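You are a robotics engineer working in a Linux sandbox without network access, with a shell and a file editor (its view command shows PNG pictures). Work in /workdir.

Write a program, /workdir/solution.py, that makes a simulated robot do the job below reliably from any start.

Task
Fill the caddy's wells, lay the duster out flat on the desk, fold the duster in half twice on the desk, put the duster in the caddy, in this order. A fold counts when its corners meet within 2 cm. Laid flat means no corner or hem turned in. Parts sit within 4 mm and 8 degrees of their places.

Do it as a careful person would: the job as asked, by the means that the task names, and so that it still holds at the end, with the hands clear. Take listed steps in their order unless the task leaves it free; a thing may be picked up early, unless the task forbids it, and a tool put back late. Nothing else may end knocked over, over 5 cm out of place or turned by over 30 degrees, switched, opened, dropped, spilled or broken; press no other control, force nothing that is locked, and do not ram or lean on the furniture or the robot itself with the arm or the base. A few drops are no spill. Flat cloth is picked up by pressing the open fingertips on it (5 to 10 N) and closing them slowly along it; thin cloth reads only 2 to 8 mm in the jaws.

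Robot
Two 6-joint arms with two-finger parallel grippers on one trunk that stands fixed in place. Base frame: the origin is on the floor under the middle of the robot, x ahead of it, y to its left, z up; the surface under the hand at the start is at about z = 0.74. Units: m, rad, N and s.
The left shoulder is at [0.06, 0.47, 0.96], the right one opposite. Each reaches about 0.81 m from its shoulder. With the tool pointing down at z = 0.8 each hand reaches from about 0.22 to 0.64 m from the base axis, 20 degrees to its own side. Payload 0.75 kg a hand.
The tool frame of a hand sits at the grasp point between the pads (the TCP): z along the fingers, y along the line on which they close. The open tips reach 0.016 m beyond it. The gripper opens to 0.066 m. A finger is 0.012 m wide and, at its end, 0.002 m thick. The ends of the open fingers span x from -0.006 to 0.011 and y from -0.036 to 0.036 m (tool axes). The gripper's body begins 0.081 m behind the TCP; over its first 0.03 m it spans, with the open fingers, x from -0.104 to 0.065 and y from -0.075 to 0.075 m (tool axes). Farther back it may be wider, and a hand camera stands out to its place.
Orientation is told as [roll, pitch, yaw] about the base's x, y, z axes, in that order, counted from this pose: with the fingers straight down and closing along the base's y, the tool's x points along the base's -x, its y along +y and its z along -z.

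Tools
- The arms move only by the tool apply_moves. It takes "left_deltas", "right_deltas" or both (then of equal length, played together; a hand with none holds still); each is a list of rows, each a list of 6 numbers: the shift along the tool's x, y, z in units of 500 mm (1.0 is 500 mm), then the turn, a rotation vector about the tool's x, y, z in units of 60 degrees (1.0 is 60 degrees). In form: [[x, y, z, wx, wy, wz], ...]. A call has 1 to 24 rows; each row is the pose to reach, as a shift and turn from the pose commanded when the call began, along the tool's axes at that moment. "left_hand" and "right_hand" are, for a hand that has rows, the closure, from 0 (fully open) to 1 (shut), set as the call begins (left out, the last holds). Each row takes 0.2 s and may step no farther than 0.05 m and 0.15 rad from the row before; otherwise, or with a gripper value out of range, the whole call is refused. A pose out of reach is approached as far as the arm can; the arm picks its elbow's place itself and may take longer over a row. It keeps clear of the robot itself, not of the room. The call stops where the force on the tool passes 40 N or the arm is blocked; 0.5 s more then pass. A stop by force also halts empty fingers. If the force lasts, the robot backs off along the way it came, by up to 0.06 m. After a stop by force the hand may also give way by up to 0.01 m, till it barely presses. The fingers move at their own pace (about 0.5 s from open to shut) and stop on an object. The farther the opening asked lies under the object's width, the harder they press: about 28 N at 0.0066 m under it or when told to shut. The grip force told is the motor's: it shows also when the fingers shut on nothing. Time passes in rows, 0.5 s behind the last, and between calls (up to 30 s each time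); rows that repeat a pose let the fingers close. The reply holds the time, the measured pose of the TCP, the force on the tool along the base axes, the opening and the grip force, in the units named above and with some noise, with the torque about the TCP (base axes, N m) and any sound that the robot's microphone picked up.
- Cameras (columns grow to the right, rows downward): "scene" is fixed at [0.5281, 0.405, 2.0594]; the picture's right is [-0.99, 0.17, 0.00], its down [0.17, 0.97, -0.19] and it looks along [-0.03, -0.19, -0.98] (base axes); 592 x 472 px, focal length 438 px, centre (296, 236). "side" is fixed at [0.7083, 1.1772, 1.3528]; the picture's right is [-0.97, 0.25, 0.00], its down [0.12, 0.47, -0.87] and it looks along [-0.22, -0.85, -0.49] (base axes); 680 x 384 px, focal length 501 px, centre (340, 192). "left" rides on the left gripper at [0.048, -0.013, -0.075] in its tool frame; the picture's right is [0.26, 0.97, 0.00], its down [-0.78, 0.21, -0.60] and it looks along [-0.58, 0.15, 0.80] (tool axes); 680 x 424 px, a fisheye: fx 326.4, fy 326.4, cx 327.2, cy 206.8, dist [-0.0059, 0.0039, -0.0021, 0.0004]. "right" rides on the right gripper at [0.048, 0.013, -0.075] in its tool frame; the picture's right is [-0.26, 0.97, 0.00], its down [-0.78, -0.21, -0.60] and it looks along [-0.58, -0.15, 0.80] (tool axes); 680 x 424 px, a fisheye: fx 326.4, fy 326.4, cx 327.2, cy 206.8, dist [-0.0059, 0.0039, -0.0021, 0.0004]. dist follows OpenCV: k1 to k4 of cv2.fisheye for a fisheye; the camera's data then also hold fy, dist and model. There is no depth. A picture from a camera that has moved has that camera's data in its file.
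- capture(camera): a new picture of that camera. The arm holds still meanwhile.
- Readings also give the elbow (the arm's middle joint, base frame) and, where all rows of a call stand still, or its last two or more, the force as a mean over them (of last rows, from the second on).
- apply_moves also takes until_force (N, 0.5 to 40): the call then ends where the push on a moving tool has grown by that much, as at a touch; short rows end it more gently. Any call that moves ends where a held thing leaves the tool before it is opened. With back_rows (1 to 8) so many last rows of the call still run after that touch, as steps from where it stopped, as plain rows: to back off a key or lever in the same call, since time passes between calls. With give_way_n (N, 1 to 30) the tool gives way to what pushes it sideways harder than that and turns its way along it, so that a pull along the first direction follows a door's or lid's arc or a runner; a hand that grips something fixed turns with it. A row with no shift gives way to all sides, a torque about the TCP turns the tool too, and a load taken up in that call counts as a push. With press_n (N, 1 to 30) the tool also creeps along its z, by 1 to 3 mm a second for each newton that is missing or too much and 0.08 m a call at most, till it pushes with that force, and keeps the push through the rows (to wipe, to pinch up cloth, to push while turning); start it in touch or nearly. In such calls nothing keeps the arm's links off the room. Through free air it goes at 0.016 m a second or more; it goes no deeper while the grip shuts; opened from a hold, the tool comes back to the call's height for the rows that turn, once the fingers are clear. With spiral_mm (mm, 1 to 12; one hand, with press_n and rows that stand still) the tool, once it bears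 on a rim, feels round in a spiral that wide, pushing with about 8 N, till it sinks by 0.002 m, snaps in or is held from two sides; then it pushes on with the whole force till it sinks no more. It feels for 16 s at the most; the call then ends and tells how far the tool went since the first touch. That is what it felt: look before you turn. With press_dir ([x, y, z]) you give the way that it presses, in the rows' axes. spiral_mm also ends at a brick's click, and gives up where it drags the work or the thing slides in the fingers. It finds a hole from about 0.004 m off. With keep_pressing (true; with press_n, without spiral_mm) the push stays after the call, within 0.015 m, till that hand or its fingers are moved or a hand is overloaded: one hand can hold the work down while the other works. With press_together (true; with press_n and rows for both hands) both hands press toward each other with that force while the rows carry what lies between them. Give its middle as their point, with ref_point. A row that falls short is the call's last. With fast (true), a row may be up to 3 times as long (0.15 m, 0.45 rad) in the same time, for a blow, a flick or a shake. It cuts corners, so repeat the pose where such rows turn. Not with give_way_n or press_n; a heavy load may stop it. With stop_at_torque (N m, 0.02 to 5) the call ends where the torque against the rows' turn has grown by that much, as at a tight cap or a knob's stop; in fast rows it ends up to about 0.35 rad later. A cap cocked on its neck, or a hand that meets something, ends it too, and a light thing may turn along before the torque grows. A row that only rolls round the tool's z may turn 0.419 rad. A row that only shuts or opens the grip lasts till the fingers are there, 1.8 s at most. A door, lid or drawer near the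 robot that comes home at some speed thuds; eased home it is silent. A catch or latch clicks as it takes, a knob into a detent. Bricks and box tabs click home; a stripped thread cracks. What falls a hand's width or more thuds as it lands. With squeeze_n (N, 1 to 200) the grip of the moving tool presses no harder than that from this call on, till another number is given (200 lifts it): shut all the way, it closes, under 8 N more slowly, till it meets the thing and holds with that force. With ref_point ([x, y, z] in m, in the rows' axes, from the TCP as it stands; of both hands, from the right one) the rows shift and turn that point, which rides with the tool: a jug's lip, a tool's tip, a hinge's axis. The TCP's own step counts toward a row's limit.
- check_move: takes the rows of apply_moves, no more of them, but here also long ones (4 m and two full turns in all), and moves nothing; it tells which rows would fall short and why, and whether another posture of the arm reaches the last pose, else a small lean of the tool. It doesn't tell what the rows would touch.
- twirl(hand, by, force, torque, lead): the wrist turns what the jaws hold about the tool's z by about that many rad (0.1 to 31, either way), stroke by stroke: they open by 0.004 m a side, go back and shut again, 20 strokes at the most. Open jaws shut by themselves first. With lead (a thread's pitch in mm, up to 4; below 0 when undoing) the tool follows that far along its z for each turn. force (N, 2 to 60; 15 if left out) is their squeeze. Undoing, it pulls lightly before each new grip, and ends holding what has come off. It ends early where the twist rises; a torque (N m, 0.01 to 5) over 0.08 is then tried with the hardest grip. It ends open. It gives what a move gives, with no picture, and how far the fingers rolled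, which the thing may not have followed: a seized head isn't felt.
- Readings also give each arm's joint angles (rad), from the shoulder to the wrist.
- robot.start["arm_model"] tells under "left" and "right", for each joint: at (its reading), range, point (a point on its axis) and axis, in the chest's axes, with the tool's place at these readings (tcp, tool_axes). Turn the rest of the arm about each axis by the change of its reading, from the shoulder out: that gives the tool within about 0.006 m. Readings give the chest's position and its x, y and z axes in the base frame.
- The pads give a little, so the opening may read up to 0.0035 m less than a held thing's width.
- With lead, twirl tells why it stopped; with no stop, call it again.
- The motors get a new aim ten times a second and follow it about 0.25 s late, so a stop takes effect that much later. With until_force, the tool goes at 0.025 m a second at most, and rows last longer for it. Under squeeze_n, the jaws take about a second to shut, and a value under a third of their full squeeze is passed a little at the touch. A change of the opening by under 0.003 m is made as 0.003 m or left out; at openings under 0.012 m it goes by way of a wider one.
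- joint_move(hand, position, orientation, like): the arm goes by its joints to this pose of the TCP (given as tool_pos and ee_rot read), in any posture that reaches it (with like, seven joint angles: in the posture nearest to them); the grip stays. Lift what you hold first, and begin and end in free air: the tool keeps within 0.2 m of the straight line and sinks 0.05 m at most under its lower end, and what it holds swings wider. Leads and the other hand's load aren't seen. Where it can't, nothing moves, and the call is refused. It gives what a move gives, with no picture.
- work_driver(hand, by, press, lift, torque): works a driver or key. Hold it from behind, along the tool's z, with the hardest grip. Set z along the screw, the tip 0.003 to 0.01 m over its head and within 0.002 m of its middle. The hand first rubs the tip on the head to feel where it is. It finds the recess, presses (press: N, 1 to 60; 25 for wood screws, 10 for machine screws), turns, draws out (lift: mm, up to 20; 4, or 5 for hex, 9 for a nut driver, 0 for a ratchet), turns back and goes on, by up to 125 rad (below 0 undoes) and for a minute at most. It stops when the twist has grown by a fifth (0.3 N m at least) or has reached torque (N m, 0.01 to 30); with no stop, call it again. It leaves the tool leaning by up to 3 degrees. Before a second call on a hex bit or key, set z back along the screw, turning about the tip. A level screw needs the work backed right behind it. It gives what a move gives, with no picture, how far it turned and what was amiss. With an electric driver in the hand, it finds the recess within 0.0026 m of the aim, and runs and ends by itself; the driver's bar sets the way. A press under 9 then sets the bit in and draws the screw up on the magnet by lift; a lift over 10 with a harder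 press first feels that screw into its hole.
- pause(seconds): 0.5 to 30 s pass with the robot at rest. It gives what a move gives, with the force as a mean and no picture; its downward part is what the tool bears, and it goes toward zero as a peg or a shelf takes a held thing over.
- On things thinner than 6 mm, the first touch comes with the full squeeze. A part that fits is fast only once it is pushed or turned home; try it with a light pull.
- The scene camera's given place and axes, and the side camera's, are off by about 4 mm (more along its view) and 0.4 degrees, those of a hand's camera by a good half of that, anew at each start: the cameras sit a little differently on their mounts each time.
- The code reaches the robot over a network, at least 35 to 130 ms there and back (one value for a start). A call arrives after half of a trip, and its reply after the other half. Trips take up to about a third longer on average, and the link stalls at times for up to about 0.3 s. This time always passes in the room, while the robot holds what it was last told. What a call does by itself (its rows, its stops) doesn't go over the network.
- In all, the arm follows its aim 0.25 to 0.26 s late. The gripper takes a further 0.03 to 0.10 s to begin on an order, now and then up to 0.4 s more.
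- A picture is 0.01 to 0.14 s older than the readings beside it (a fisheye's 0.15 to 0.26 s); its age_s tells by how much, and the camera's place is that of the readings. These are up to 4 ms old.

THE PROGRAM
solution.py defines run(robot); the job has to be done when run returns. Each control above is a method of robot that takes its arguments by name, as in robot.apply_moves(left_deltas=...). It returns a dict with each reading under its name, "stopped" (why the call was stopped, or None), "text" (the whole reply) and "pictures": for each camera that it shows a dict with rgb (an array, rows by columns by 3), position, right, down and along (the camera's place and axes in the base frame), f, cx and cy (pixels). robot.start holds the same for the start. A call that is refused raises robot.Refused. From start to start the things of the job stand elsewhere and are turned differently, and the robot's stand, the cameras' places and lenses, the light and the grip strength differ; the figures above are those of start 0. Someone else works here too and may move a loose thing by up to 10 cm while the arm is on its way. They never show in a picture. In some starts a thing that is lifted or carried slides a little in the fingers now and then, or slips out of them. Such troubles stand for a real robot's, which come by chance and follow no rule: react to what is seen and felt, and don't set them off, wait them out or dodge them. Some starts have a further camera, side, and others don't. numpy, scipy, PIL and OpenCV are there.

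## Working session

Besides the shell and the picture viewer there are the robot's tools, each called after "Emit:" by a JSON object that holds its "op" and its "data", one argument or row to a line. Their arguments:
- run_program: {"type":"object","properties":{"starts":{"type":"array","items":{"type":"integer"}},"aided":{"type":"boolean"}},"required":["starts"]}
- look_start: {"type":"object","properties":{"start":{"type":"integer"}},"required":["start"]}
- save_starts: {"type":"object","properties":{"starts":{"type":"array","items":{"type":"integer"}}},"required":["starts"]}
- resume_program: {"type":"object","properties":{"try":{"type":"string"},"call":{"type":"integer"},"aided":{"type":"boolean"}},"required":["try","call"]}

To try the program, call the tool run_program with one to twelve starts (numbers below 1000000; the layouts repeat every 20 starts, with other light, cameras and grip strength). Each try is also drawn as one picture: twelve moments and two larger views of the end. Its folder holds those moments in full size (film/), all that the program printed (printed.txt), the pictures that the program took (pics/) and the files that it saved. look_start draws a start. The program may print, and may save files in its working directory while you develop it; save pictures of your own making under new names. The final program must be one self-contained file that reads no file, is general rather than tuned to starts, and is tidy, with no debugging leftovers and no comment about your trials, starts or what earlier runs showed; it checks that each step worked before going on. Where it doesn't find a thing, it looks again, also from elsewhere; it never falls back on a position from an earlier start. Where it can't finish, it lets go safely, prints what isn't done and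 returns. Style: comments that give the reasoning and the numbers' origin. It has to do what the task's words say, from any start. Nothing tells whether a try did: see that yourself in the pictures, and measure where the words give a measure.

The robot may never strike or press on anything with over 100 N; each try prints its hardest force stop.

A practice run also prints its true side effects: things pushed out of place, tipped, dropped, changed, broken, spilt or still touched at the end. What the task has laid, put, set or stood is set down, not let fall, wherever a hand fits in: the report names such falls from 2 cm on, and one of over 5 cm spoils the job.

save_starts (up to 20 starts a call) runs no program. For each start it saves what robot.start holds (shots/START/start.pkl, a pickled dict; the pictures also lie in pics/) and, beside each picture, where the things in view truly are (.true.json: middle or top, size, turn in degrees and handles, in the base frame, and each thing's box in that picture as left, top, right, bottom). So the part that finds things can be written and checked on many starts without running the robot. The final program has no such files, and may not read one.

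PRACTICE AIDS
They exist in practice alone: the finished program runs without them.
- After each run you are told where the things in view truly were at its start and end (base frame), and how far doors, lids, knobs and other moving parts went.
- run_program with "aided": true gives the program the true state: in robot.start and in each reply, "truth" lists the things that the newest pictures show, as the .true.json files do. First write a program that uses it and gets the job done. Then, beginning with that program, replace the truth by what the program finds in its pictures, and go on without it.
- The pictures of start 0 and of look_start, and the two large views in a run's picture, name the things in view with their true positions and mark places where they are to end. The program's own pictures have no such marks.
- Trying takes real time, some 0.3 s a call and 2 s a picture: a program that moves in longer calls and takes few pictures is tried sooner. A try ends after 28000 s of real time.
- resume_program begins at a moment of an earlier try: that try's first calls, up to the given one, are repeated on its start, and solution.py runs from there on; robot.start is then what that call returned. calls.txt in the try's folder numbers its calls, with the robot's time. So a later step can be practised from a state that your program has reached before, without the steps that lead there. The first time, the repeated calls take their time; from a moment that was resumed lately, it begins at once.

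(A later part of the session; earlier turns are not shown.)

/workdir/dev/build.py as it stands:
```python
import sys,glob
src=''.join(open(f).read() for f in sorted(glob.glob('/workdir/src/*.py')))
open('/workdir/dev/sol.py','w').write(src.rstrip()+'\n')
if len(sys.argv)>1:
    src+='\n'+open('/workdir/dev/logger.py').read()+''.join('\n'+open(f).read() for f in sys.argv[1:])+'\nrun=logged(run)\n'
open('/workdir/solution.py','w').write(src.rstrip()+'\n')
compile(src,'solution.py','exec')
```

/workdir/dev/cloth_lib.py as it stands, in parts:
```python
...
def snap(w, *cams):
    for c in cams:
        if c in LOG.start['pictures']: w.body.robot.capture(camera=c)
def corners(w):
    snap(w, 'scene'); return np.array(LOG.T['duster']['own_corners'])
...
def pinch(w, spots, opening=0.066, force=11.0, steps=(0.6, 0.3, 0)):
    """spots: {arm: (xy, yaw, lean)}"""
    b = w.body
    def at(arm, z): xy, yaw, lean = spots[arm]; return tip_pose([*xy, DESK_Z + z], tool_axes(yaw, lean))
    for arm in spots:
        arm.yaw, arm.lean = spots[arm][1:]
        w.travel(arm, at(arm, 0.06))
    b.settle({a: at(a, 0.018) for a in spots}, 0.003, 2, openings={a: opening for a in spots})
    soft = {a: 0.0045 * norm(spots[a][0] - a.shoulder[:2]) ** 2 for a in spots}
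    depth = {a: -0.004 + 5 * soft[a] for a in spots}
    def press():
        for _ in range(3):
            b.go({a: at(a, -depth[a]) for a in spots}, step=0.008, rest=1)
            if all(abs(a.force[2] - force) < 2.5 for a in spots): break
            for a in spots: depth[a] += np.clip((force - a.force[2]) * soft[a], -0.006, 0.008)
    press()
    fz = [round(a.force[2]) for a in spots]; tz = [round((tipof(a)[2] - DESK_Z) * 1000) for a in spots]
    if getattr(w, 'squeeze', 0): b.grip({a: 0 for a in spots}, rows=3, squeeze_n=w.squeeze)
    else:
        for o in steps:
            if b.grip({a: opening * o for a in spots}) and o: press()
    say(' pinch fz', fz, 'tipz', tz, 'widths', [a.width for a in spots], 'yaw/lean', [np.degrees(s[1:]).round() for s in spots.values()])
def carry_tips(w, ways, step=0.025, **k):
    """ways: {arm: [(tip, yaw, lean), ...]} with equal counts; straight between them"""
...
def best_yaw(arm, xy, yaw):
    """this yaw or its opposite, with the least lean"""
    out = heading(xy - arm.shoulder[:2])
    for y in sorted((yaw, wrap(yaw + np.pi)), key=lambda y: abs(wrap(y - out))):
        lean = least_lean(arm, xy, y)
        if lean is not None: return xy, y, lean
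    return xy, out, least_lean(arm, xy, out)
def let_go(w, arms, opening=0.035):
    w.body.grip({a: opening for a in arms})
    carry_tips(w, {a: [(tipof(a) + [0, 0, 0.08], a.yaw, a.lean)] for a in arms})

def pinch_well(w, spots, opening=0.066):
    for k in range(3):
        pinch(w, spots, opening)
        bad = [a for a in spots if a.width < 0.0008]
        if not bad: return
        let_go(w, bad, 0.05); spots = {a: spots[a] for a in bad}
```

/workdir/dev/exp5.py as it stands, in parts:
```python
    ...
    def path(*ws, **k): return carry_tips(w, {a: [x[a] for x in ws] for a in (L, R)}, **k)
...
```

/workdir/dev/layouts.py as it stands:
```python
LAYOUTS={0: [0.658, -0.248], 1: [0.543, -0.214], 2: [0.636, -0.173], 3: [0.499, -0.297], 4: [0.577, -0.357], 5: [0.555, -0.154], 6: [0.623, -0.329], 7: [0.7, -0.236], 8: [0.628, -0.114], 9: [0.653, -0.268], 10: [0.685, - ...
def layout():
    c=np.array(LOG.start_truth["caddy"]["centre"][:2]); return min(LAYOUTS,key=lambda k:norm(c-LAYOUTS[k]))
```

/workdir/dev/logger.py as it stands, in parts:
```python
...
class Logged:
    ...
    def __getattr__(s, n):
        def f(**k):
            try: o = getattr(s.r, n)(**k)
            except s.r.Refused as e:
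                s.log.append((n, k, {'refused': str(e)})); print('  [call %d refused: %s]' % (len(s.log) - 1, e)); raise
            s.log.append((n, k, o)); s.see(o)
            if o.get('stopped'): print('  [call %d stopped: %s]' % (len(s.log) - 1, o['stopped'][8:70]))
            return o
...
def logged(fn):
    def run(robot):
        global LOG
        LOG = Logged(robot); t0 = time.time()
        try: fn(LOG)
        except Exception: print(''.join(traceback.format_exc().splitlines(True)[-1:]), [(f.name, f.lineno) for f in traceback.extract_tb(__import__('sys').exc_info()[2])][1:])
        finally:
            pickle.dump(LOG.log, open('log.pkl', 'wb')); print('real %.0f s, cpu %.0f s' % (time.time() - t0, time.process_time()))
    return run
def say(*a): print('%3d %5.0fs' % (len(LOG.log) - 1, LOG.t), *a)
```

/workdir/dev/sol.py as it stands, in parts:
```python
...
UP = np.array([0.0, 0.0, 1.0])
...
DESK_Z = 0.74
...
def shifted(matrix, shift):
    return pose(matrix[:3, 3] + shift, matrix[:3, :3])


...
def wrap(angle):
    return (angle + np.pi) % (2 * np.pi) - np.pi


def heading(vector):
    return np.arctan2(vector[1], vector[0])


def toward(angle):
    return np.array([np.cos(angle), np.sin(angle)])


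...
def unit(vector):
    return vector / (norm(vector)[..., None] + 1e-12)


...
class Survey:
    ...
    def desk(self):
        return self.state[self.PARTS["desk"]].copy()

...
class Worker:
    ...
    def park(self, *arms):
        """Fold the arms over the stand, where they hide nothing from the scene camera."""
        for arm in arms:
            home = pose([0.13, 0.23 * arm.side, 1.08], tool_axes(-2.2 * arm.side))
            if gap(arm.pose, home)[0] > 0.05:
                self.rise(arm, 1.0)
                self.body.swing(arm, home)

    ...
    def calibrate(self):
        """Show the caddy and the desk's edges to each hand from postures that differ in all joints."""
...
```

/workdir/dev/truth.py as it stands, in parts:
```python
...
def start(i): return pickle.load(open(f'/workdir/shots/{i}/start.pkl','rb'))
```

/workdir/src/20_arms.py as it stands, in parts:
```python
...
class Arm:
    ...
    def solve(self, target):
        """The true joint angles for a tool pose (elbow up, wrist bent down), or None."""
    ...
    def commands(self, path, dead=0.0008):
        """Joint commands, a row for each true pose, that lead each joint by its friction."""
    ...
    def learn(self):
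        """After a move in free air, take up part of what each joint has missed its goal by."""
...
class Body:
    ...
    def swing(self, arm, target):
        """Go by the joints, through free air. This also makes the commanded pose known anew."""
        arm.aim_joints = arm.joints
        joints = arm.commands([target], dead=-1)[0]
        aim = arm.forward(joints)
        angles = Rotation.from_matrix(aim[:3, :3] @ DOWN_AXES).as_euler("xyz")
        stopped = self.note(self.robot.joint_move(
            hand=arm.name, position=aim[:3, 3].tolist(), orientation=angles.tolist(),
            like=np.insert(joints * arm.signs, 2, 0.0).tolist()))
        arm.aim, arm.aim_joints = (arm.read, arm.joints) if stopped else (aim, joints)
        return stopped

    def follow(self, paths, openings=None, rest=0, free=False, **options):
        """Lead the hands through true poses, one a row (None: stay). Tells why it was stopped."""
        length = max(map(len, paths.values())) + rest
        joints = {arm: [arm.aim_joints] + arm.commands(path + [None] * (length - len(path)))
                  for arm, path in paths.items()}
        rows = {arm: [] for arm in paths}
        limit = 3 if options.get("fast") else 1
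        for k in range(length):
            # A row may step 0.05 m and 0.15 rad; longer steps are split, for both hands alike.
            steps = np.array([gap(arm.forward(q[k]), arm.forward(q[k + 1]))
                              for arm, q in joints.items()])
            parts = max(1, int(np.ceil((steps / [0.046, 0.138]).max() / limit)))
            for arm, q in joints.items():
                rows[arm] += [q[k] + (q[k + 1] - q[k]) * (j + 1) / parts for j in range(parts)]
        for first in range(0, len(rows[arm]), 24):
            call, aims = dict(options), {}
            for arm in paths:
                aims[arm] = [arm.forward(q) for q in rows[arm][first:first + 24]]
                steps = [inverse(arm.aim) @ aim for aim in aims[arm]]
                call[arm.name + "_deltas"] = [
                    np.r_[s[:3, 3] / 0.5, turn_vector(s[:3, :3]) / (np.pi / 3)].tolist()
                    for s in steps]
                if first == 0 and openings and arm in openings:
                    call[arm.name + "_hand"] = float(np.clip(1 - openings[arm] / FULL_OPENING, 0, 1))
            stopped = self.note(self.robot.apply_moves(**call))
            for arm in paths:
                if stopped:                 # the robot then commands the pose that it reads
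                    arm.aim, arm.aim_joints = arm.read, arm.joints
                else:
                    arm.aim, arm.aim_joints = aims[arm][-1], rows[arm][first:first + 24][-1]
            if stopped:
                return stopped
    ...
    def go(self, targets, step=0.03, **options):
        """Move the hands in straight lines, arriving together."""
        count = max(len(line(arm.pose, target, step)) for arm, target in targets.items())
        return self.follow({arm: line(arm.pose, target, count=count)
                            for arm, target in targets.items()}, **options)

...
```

View /workdir/dev/a.png

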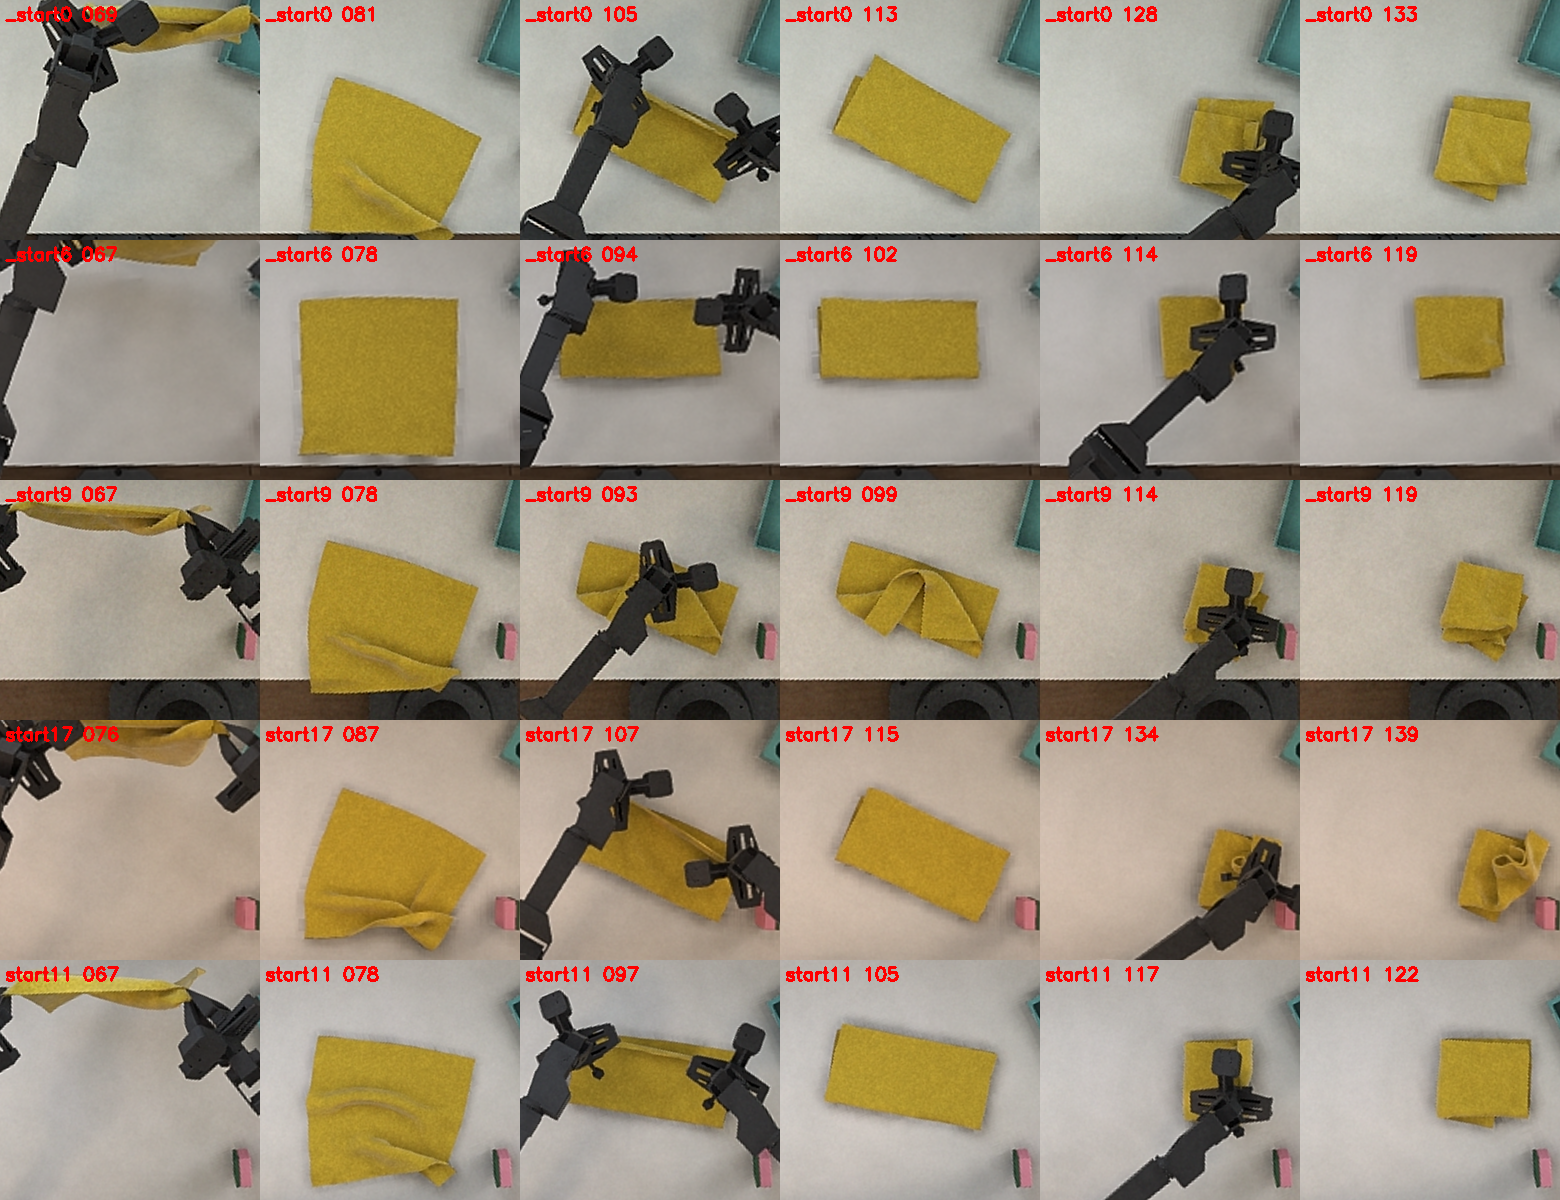

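View /workdir/dev/b.png

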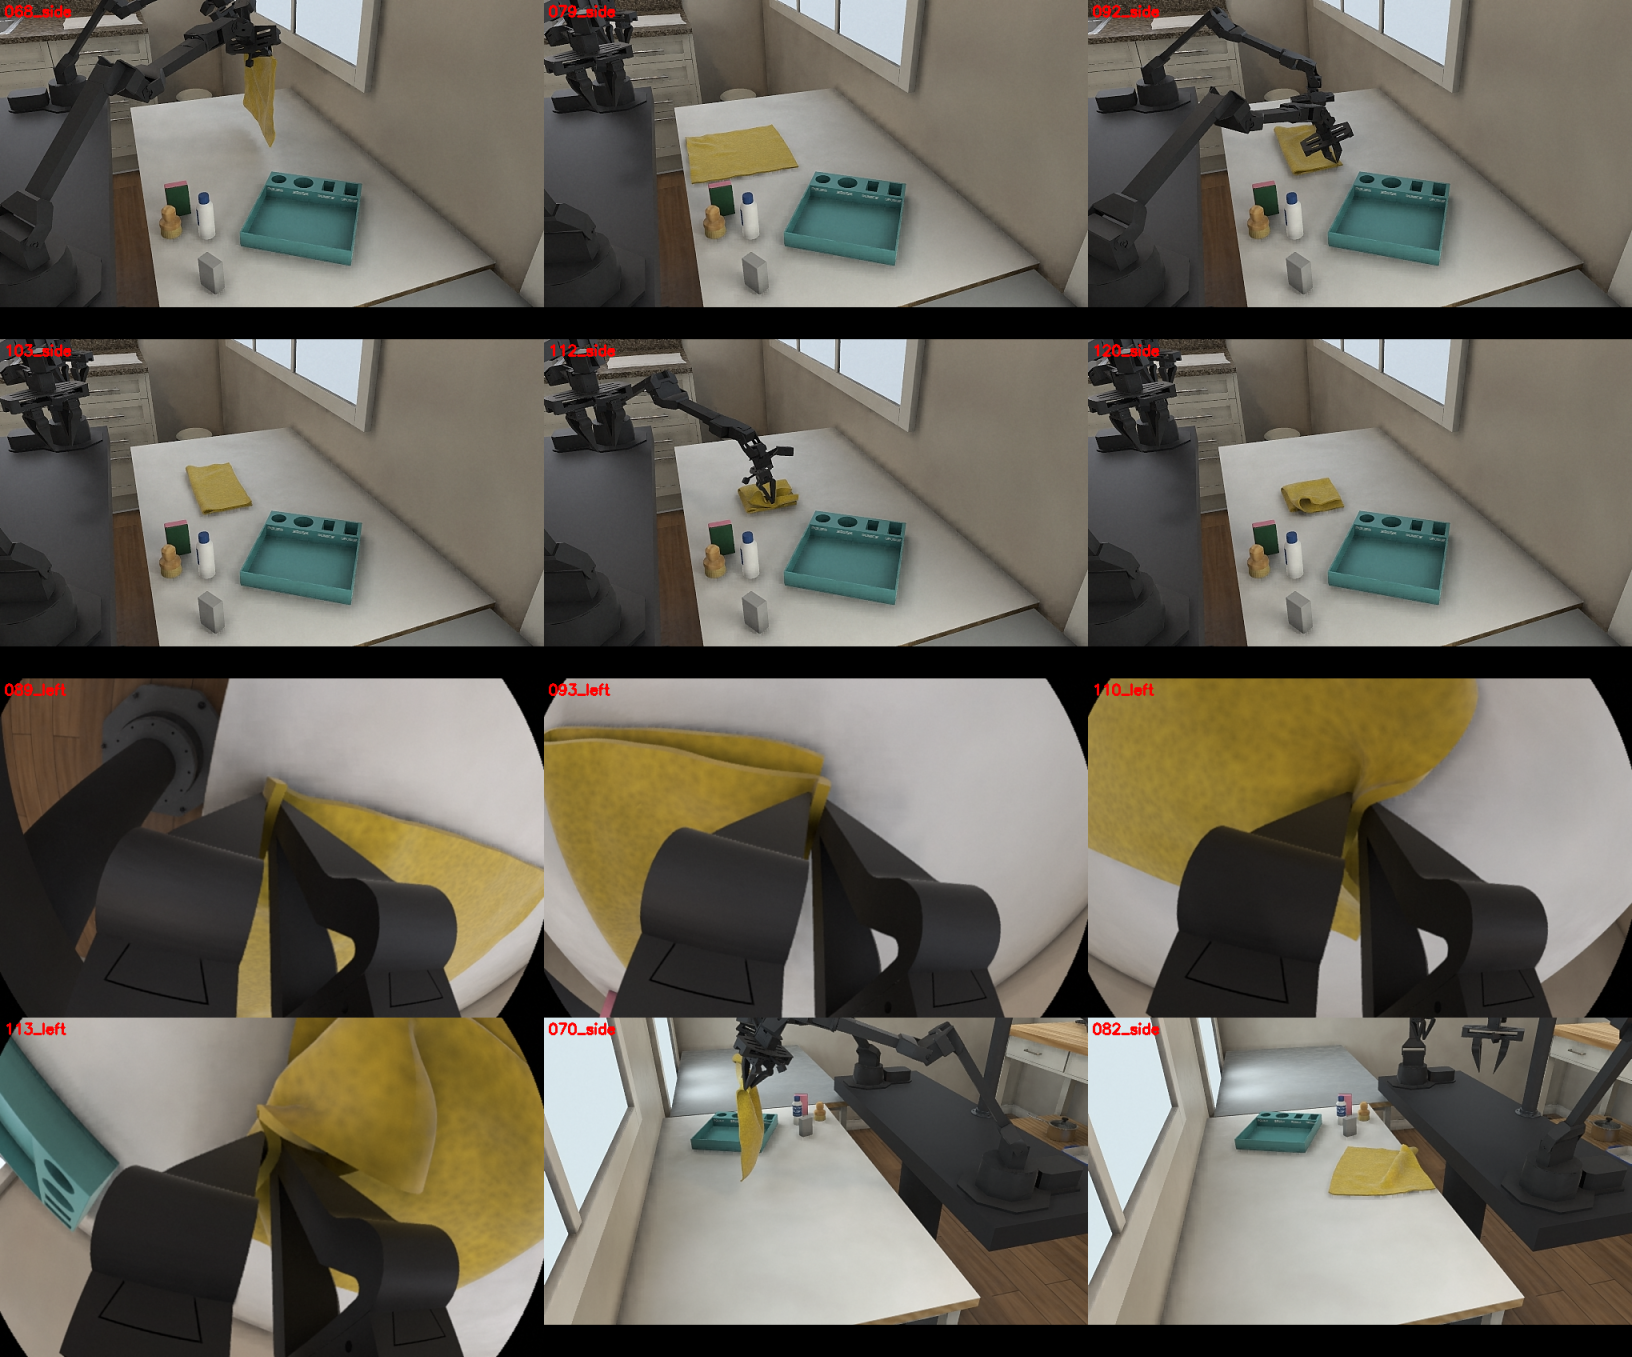

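```bash
cd /workdir; cat > dev/showlog.py <<'E'
import sys,pickle; sys.path.insert(0,'/workdir/dev')
import numpy as np
np.set_printoptions(precision=1,suppress=True,linewidth=200)
log=pickle.load(open(f'/workdir/runs/{sys.argv[1]}/log.pkl','rb'))
for i in range(int(sys.argv[2]),min(int(sys.argv[3]),len(log))):
    n,k,o=log[i]
    if n=='capture': print(i,'capture',k['camera']); continue
    if 'refused' in o: print(i,n,o); continue
    for a in ('left','right'):
        if (a+'_deltas' in k or k.get('hand')==a) and (len(sys.argv)<5 or sys.argv[4]==a):
            d=k.get(a+'_deltas')
            print(i,n[:5],a[0],d and len(d),d and np.array(d[-1][:3])*500,'hand',k.get(a+'_hand') and round(k.get(a+'_hand'),2),np.array(o[a+'_tool_pos'])*1000,np.array(o[a+'_force']).round(),'w',o[a+'_width'],(o['stopped'] or '')[8:70], [l for l in o['text'].split('\n') if 'short' in l or 'clear' in l][:1] or '')
E
python3 dev/showlog.py 006_start7 43 62 left; python3 dev/showlog.py 006_start17 77 85 left
```

```text
45 joint l None None hand None [516.9 240.6 928.1] [-14.   7.  -2.] w 0.0344  
46 apply l 5 [ -4.7  -2.9 118.3] hand None [516.3 241.7 813.6] [ 2. -1.  4.] w 0.0344  
47 apply l 3 [-2.1  2.  41.8] hand 0.17 [516.2 241.9 771.4] [ 2. -2.  3.] w 0.0546  
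48 apply l 4 [ 1.7  3.9 17.7] hand None [518.1 240.4 761.7] [-12.   6.  15.] w 0.055  
49 apply l 3 [-1.1  0.1 -4.3] hand None [518.6 239.6 762. ] [-12.   7.   9.] w 0.055  
50 apply l 3 [0. 0. 0.] hand 1.0 [519.2 238.1 761.9] [-8.  5.  9.] w 0.0  
51 apply l 1 [0. 0. 0.] hand 0.24 [518.8 236.9 762. ] [-8.  4.  9.] w 0.05  
52 apply l 5 [   7.3    5.1 -109.4] hand None [520.  235.4 842.8] [-1.  0. -5.] w 0.0504  
53 apply l 3 [  1.7  -0.9 -85.2] hand None [520.5 236.2 926.7] [-1. -0. -6.] w 0.0504  
54 joint l None None hand None [518.1 240.5 929.3] [16. -8.  0.] w 0.0504  
55 apply l 6 [ -8.7  -0.1 135.6] hand None [516.1 241.8 813.1] [ 3. -1.  4.] w 0.0504  
56 apply l 3 [-1.7  1.8 41.9] hand 0.17 [514.2 240.7 771.2] [ 3. -1.  4.] w 0.0552  
57 apply l 4 [ 2.2  1.6 18.8] hand None [518.  239.2 762.5] [-12.   6.  19.] w 0.0561  
58 apply l 2 [-1.3 -1.7 -4.5] hand None [518.  239.2 762.5] [ 2. -1. 16.] w 0.0561  
59 apply l 2 [  5.8   5.8 -29.3] hand None [518.1 239.1 766.7] [12. -6. -5.] w 0.0552  
60 apply l 3 [0. 0. 0.] hand 1.0 [517.6 239.1 766.6] [12. -6.  0.] w 0.0  
61 apply l 1 [0. 0. 0.] hand 0.24 [517.3 238.6 767. ] [ 8. -4. -4.] w 0.0496  
77 apply l 5 [ -2.5  -5.5 113.1] hand None [271.3 256.  812.4] [ 2. -2.  5.] w 0.0355  
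78 apply l 3 [-1.4 -2.4 41.6] hand 0.39 [270.7 255.3 771.8] [ 1. -2.  4.] w 0.0402  
79 apply l 4 [-5.1  2.3 14.4] hand None [271.  253.6 757.8] [-6.  7. 14.] w 0.0402  
80 apply l 2 [ 4.4 -3.2  0.5] hand None [271.1 253.4 757.8] [ 1.  1. 14.] w 0.0402  
81 apply l 2 [ -4.4   3.5 -10.9] hand None [271.3 253.2 758.7] [ 4. -4. -5.] w 0.0402  
82 apply l 1 [0. 0. 0.] hand 0.64 [271.3 253.3 758.9] [ 5. -6. -5.] w 0.0242  
83 apply l 1 [0. 0. 0.] hand 0.82 [271.1 253.4 759. ] [ 5. -5. -4.] w 0.0117  
84 apply l 1 [0. 0. 0.] hand 1.0 [271.  253.5 759. ] [ 4. -3.  1.] w 0.0023  
```

```bash
cd /workdir; python3 - <<'E'
s=open('src/20_arms.py').read()
s=s.replace('''        length = max(map(len, paths.values())) + rest
        joints = {arm: [arm.aim_joints] + arm.commands(path + [None] * (length - len(path)))
                  for arm, path in paths.items()}
        rows = {arm: [] for arm in paths}
        limit = 3 if options.get("fast") else 1
        for k in range(length):
''','''        length = max(map(len, paths.values())) + rest
        stopped = self.play({arm: arm.commands(path + [None] * (length - len(path)))
                             for arm, path in paths.items()}, openings, **options)
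        if free and not stopped:
            for arm in paths:
                arm.learn()
        return stopped

    def press(self, depths):
        """Lower the commands of hands that rest on something, so that they bear on it harder."""
        aims = {arm: arm.solve(shifted(arm.aim, -UP * depth)) for arm, depth in depths.items()}
        return self.play({arm: [arm.aim_joints if aim is None else aim] * 2
                          for arm, aim in aims.items()})

    def play(self, commands, openings=None, **options):
        """Send rows of joint commands."""
        paths = commands
        joints = {arm: [arm.aim_joints] + rows for arm, rows in commands.items()}
        rows = {arm: [] for arm in paths}
        limit = 3 if options.get("fast") else 1
        for k in range(max(map(len, commands.values()))):
''').replace('''                return stopped
        if free:
            for arm in paths:
                arm.learn()
        return None
''','''                return stopped
        return None
''')
a=s.index('    def play'); b=s.index('    def go(')
s=s[:a]+s[a:b].replace("        paths = commands\n","").replace('in paths','in commands')+s[b:]
open('src/20_arms.py','w').write(s)
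s=open('dev/cloth_lib.py').read()
a=s.index('    def press():'); b=s.index('    fz = [round')
s=s[:a]+'''    def press():
        for _ in range(4):
            if all(abs(a.force[2] - force) < 2.5 for a in spots): break
            b.press({a: np.clip((force - a.force[2]) * soft[a], -0.006, 0.01) for a in spots})
    b.go({a: at(a, -depth[a]) for a in spots}, step=0.008, rest=1)
    press()
'''+s[b:]
s=s.replace("""    say(' pinch fz', fz, 'tipz', tz, 'widths', [a.width for a in spots], 'yaw/lean', [np.degrees(s[1:]).round() for s in spots.values()])""",
"""    w.note = getattr(w, 'note', '') + ' w' + ','.join('%.1f' % (a.width * 1000) for a in spots) + ('' if all(8 <= f <= 14 for f in fz) else '(fz%s)' % fz)
    for a, z in zip(spots, tz): a.touch = z / 1000""")
s=s.replace("""        let_go(w, bad, 0.05); spots = {a: spots[a] for a in bad}""","""        let_go(w, bad, 0.05); spots = {a: spots[a] for a in bad}; opening = min(0.066, opening + 0.01)""")
s+='''
def tell(w, *a):
    say(*a, getattr(w, 'note', '')); w.note = ''
def variant_of(table):
    return table[int(hashlib.md5(np.asarray(LOG.start['pictures']['scene']['rgb']).tobytes()).hexdigest(), 16) % len(table)]
import hashlib
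'''
open('dev/cloth_lib.py','w').write(s)
s=open('dev/logger.py').read()
s=s.replace("if o.get('stopped'): print(","if o.get('stopped') and 'held thing' not in o['stopped']: print(")
s=s.replace("print('real %.0f s, cpu %.0f s' % (time.time() - t0, time.process_time()))","pass")
open('dev/logger.py','w').write(s)
E
cat > dev/exp6.py <<'E'
def lift_and_lay(w, k, ir, il, x0, yc, opening=0.04, inset=0.012):
    L, R = w.left, w.right; c = np.array(LOG.T['duster']['centre'])
    yr = heading(c - k[ir]); gr = k[ir, :2] + inset * toward(yr)
    yl = heading(c - k[il]); gl = k[il, :2] + (inset + 0.004) * toward(yl)
    sr = best_yaw(R, gr, yr); sl = best_yaw(L, gl, yl)
    pinch_well(w, {R: sr, L: sl}, opening)
    flip = np.pi if abs(wrap(L.yaw - yl)) > 2 else 0
    h = 0.14
    def both(x, z, yaw=0.8): return {R: ([x, yc - h, z], yaw, 0), L: ([x, yc + h, z], -yaw + flip, 0)}
    def path(*ws, **k): return carry_tips(w, {a: [x[a] for x in ws] for a in (L, R)}, **k)
    path({R: ([*gr, .82], R.yaw, R.lean), L: ([*gl, .82], L.yaw, L.lean)}, both(0.5, 1.03, 1.2), both(0.57, 1.08, 1.2), both(0.65, 1.07, 1.0), step=0.035, rest=3)
    xe = x0 + 0.055
    path(both(0.61, 1.01), both(0.47, 0.87), both(xe + 0.04, 0.775), both(xe, 0.75), step=0.03)
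    let_go(w, [L, R]); w.park(L, R)
    return corners(w)
def spread(w):
    L, R = w.left, w.right; s = w.survey
    x0 = max(s.desk[0] - 0.35, 0.25); yc = 0.11
    k = corners(w); c = np.array(LOG.T['duster']['centre'])
    yaw = heading(c - k[3]); g = k[3, :2] + 0.012 * toward(yaw)
    pinch_well(w, {L: best_yaw(L, g, yaw)}, 0.04)
    A = np.array([x0 + 0.12, yc - 0.14])
    carry_tips(w, {L: [([*g, .78], L.yaw, 0), ([*A, .77], L.yaw, 0), ([*A, .747], L.yaw, 0)]})
    let_go(w, [L]); w.park(L)
    k = lift_and_lay(w, corners(w), 3, 0, x0, yc); o = [LOG.T['duster']['lies_open']]
    for _ in range(2):
        if o[-1] >= 0.95: break
        far = np.argsort(k[:, 0])[2:]; ir, il = far[np.argsort(k[far, 1])]
        k = lift_and_lay(w, k, ir, il, x0, yc); o.append(LOG.T['duster']['lies_open'])
    tell(w, 'open', o)
    return k
ARC = ((0.03, 0.03), (0.2, 0.09), (0.5, 0.12), (0.8, 0.08), (0.97, 0.03), (1, 0.01))
def mm(*vs): return ' '.join('(%s)' % ','.join('%d' % round(x * 1000) for x in v) for v in vs)
def fold_one(w, k, v_):
    L, R = w.left, w.right
    near = np.argsort(k[:, 0])[:2]; far = np.argsort(k[:, 0])[2:]
    I = (*near[np.argsort(k[near, 1])], *far[np.argsort(k[far, 1])]); nr, nl, fr, fl = k[list(I), :2]
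    spots, ways = {}, {}
    for a, p, q, other in ((R, nr, fr, nl), (L, nl, fl, nr)):
        u, v = unit(q - p), unit(other - p)
        g = p + (v_['b1'] - 0.02) * u + 0.012 * v; spots[a] = best_yaw(a, g, heading(v)); e = q + 0.012 * v - 0.008 * u
        y0, l0 = spots[a][1:]
        ways[a] = [([*(g + (e - g) * f), DESK_Z + z], y0, l0) for f, z in ARC]
    pinch_well(w, spots, 0.04)
    F = np.array([[*u, 0], [-u[1], u[0], 0], [0, 0, 1]])
    def errs(k): return mm(F @ (k[I[0]] - k[I[2]]), F @ (k[I[1]] - k[I[3]]))
    carry_tips(w, ways, step=0.025, rest=1); snap(w, 'left', 'right'); held = errs(corners(w))
    let_go(w, list(spots), 0.03); w.park(L, R)
    k = corners(w); tell(w, 'fold1 held', held, 'end', errs(k))
    return I, k, F
def fold_two(w, I, k, F, v_):
    L = w.left; u = -F[1, :2]; n = -F[0, :2]
    fl, fr = (k[I[1], :2] + k[I[3], :2]) / 2, (k[I[0], :2] + k[I[2], :2]) / 2
    p, q = fl + v_['at'] * n, fr + v_['at'] * n
    g = p + (v_['b2'] - 0.025) * u; e = q - v_['short'] * u
    spot = best_yaw(L, g, heading(n))
    pinch_well(w, {L: spot}, 0.05)
    def errs(k): return mm(*[F @ (k[I[j]] - k[I[2]]) for j in (0, 1, 3)])
    way = [([*(g + (e - g) * f), DESK_Z + z * v_.get('arc', 1) + 0.006], spot[1], 0) for f, z in ARC]
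    if v_.get('over'): way[-3:] = [([*(g + (e - g) * 0.85), DESK_Z + 0.09], spot[1], 0), ([*(e + v_['over'] * u), DESK_Z + 0.04], spot[1], 0), ([*(e + v_['over'] * u), DESK_Z + 0.022], spot[1], 0), way[-1]]
    carry_tips(w, {L: way}, step=0.025, rest=1); snap(w, 'side', 'left'); held = errs(corners(w))
    let_go(w, [L], 0.035); w.park(L)
    k = corners(w); tell(w, 'fold2 held', held, 'end', errs(k), 'top', LOG.T['duster']['top_z']); snap(w, 'side')
    return k
def stow(w, I, k, F, v_):
    R = w.right; stack = k[:, :2].mean(0); x, y = F[0, :2], F[1, :2]
    if v_['t'] == 'open': p, u = stack - 0.078 * x, y
    elif v_['t'] == 'crease': p, u = stack - 0.155 * x + 0.078 * y, x
    else: p, u = stack, unit(y - x)
    g = p + 0.008 * u; across = heading(u) + np.pi / 2
    spot = best_yaw(R, g, across)
    C = LOG.T['caddy_top']; mid = np.array(C['top'][:2]); out = heading(mid - R.shoulder[:2])
    d = min([np.radians(C['yaw']) + j * np.pi / 2 for j in range(4)], key=lambda a: abs(wrap(a - out)))
    yaw = spot[1] + d - heading(u); half = 0.105 if v_['t'] == 'stack' else 0.078
    pinch_well(w, {R: spot}, 0.06)
    e = mid - (min(half, 0.085) - 0.01) * toward(d)
    def at(s, z): return ([*(e + s * toward(d)), DESK_Z + z], yaw, 0)
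    carry_tips(w, {R: [([*(g + 0.03 * u), DESK_Z + 0.08], spot[1], 0), ([*(g + 0.06 * u), DESK_Z + 0.25], spot[1], 0), at(0.15, 0.26)]}, step=0.03, rest=2); snap(w, 'side')
    carry_tips(w, {R: [at(0.15, 0.17), at(0.1, 0.11), at(0.03, 0.04), at(0, 0.02)]}, step=0.02, rest=1)
    let_go(w, [R], 0.035); w.park(R)
    k = corners(w); tell(w, 'stow', mm(*[k[I[j]] - k[I[2]] for j in (0, 1, 3)]), 'top', LOG.T['duster']['top_z']); snap(w, 'side')
def run(robot):
    w = Worker(robot); w.calibrate()
    v = dict(b1=variant_of([0.014, 0.022]), t=variant_of(['open', 'crease', 'crease', 'stack', 'open']))
    v.update(variant_of([dict(at=.075, b2=.022, short=.025), dict(at=.055, b2=.022, short=.025), dict(at=.075, b2=.035, short=.04), dict(at=.075, b2=.028, short=.03, over=.04),
                         dict(at=.04, b2=.025, short=.025), dict(at=.065, b2=.022, short=.025, over=.03), dict(at=.07, b2=.025, short=.03, arc=.7)]))
    w.squeeze = 60; print(v)
    I, k, F = fold_one(w, spread(w), v)
    stow(w, I, fold_two(w, I, k, F, v), F, v)
E
python3 dev/build.py dev/layouts.py dev/cloth_lib.py dev/exp6.py
```

```text
(no output)
```

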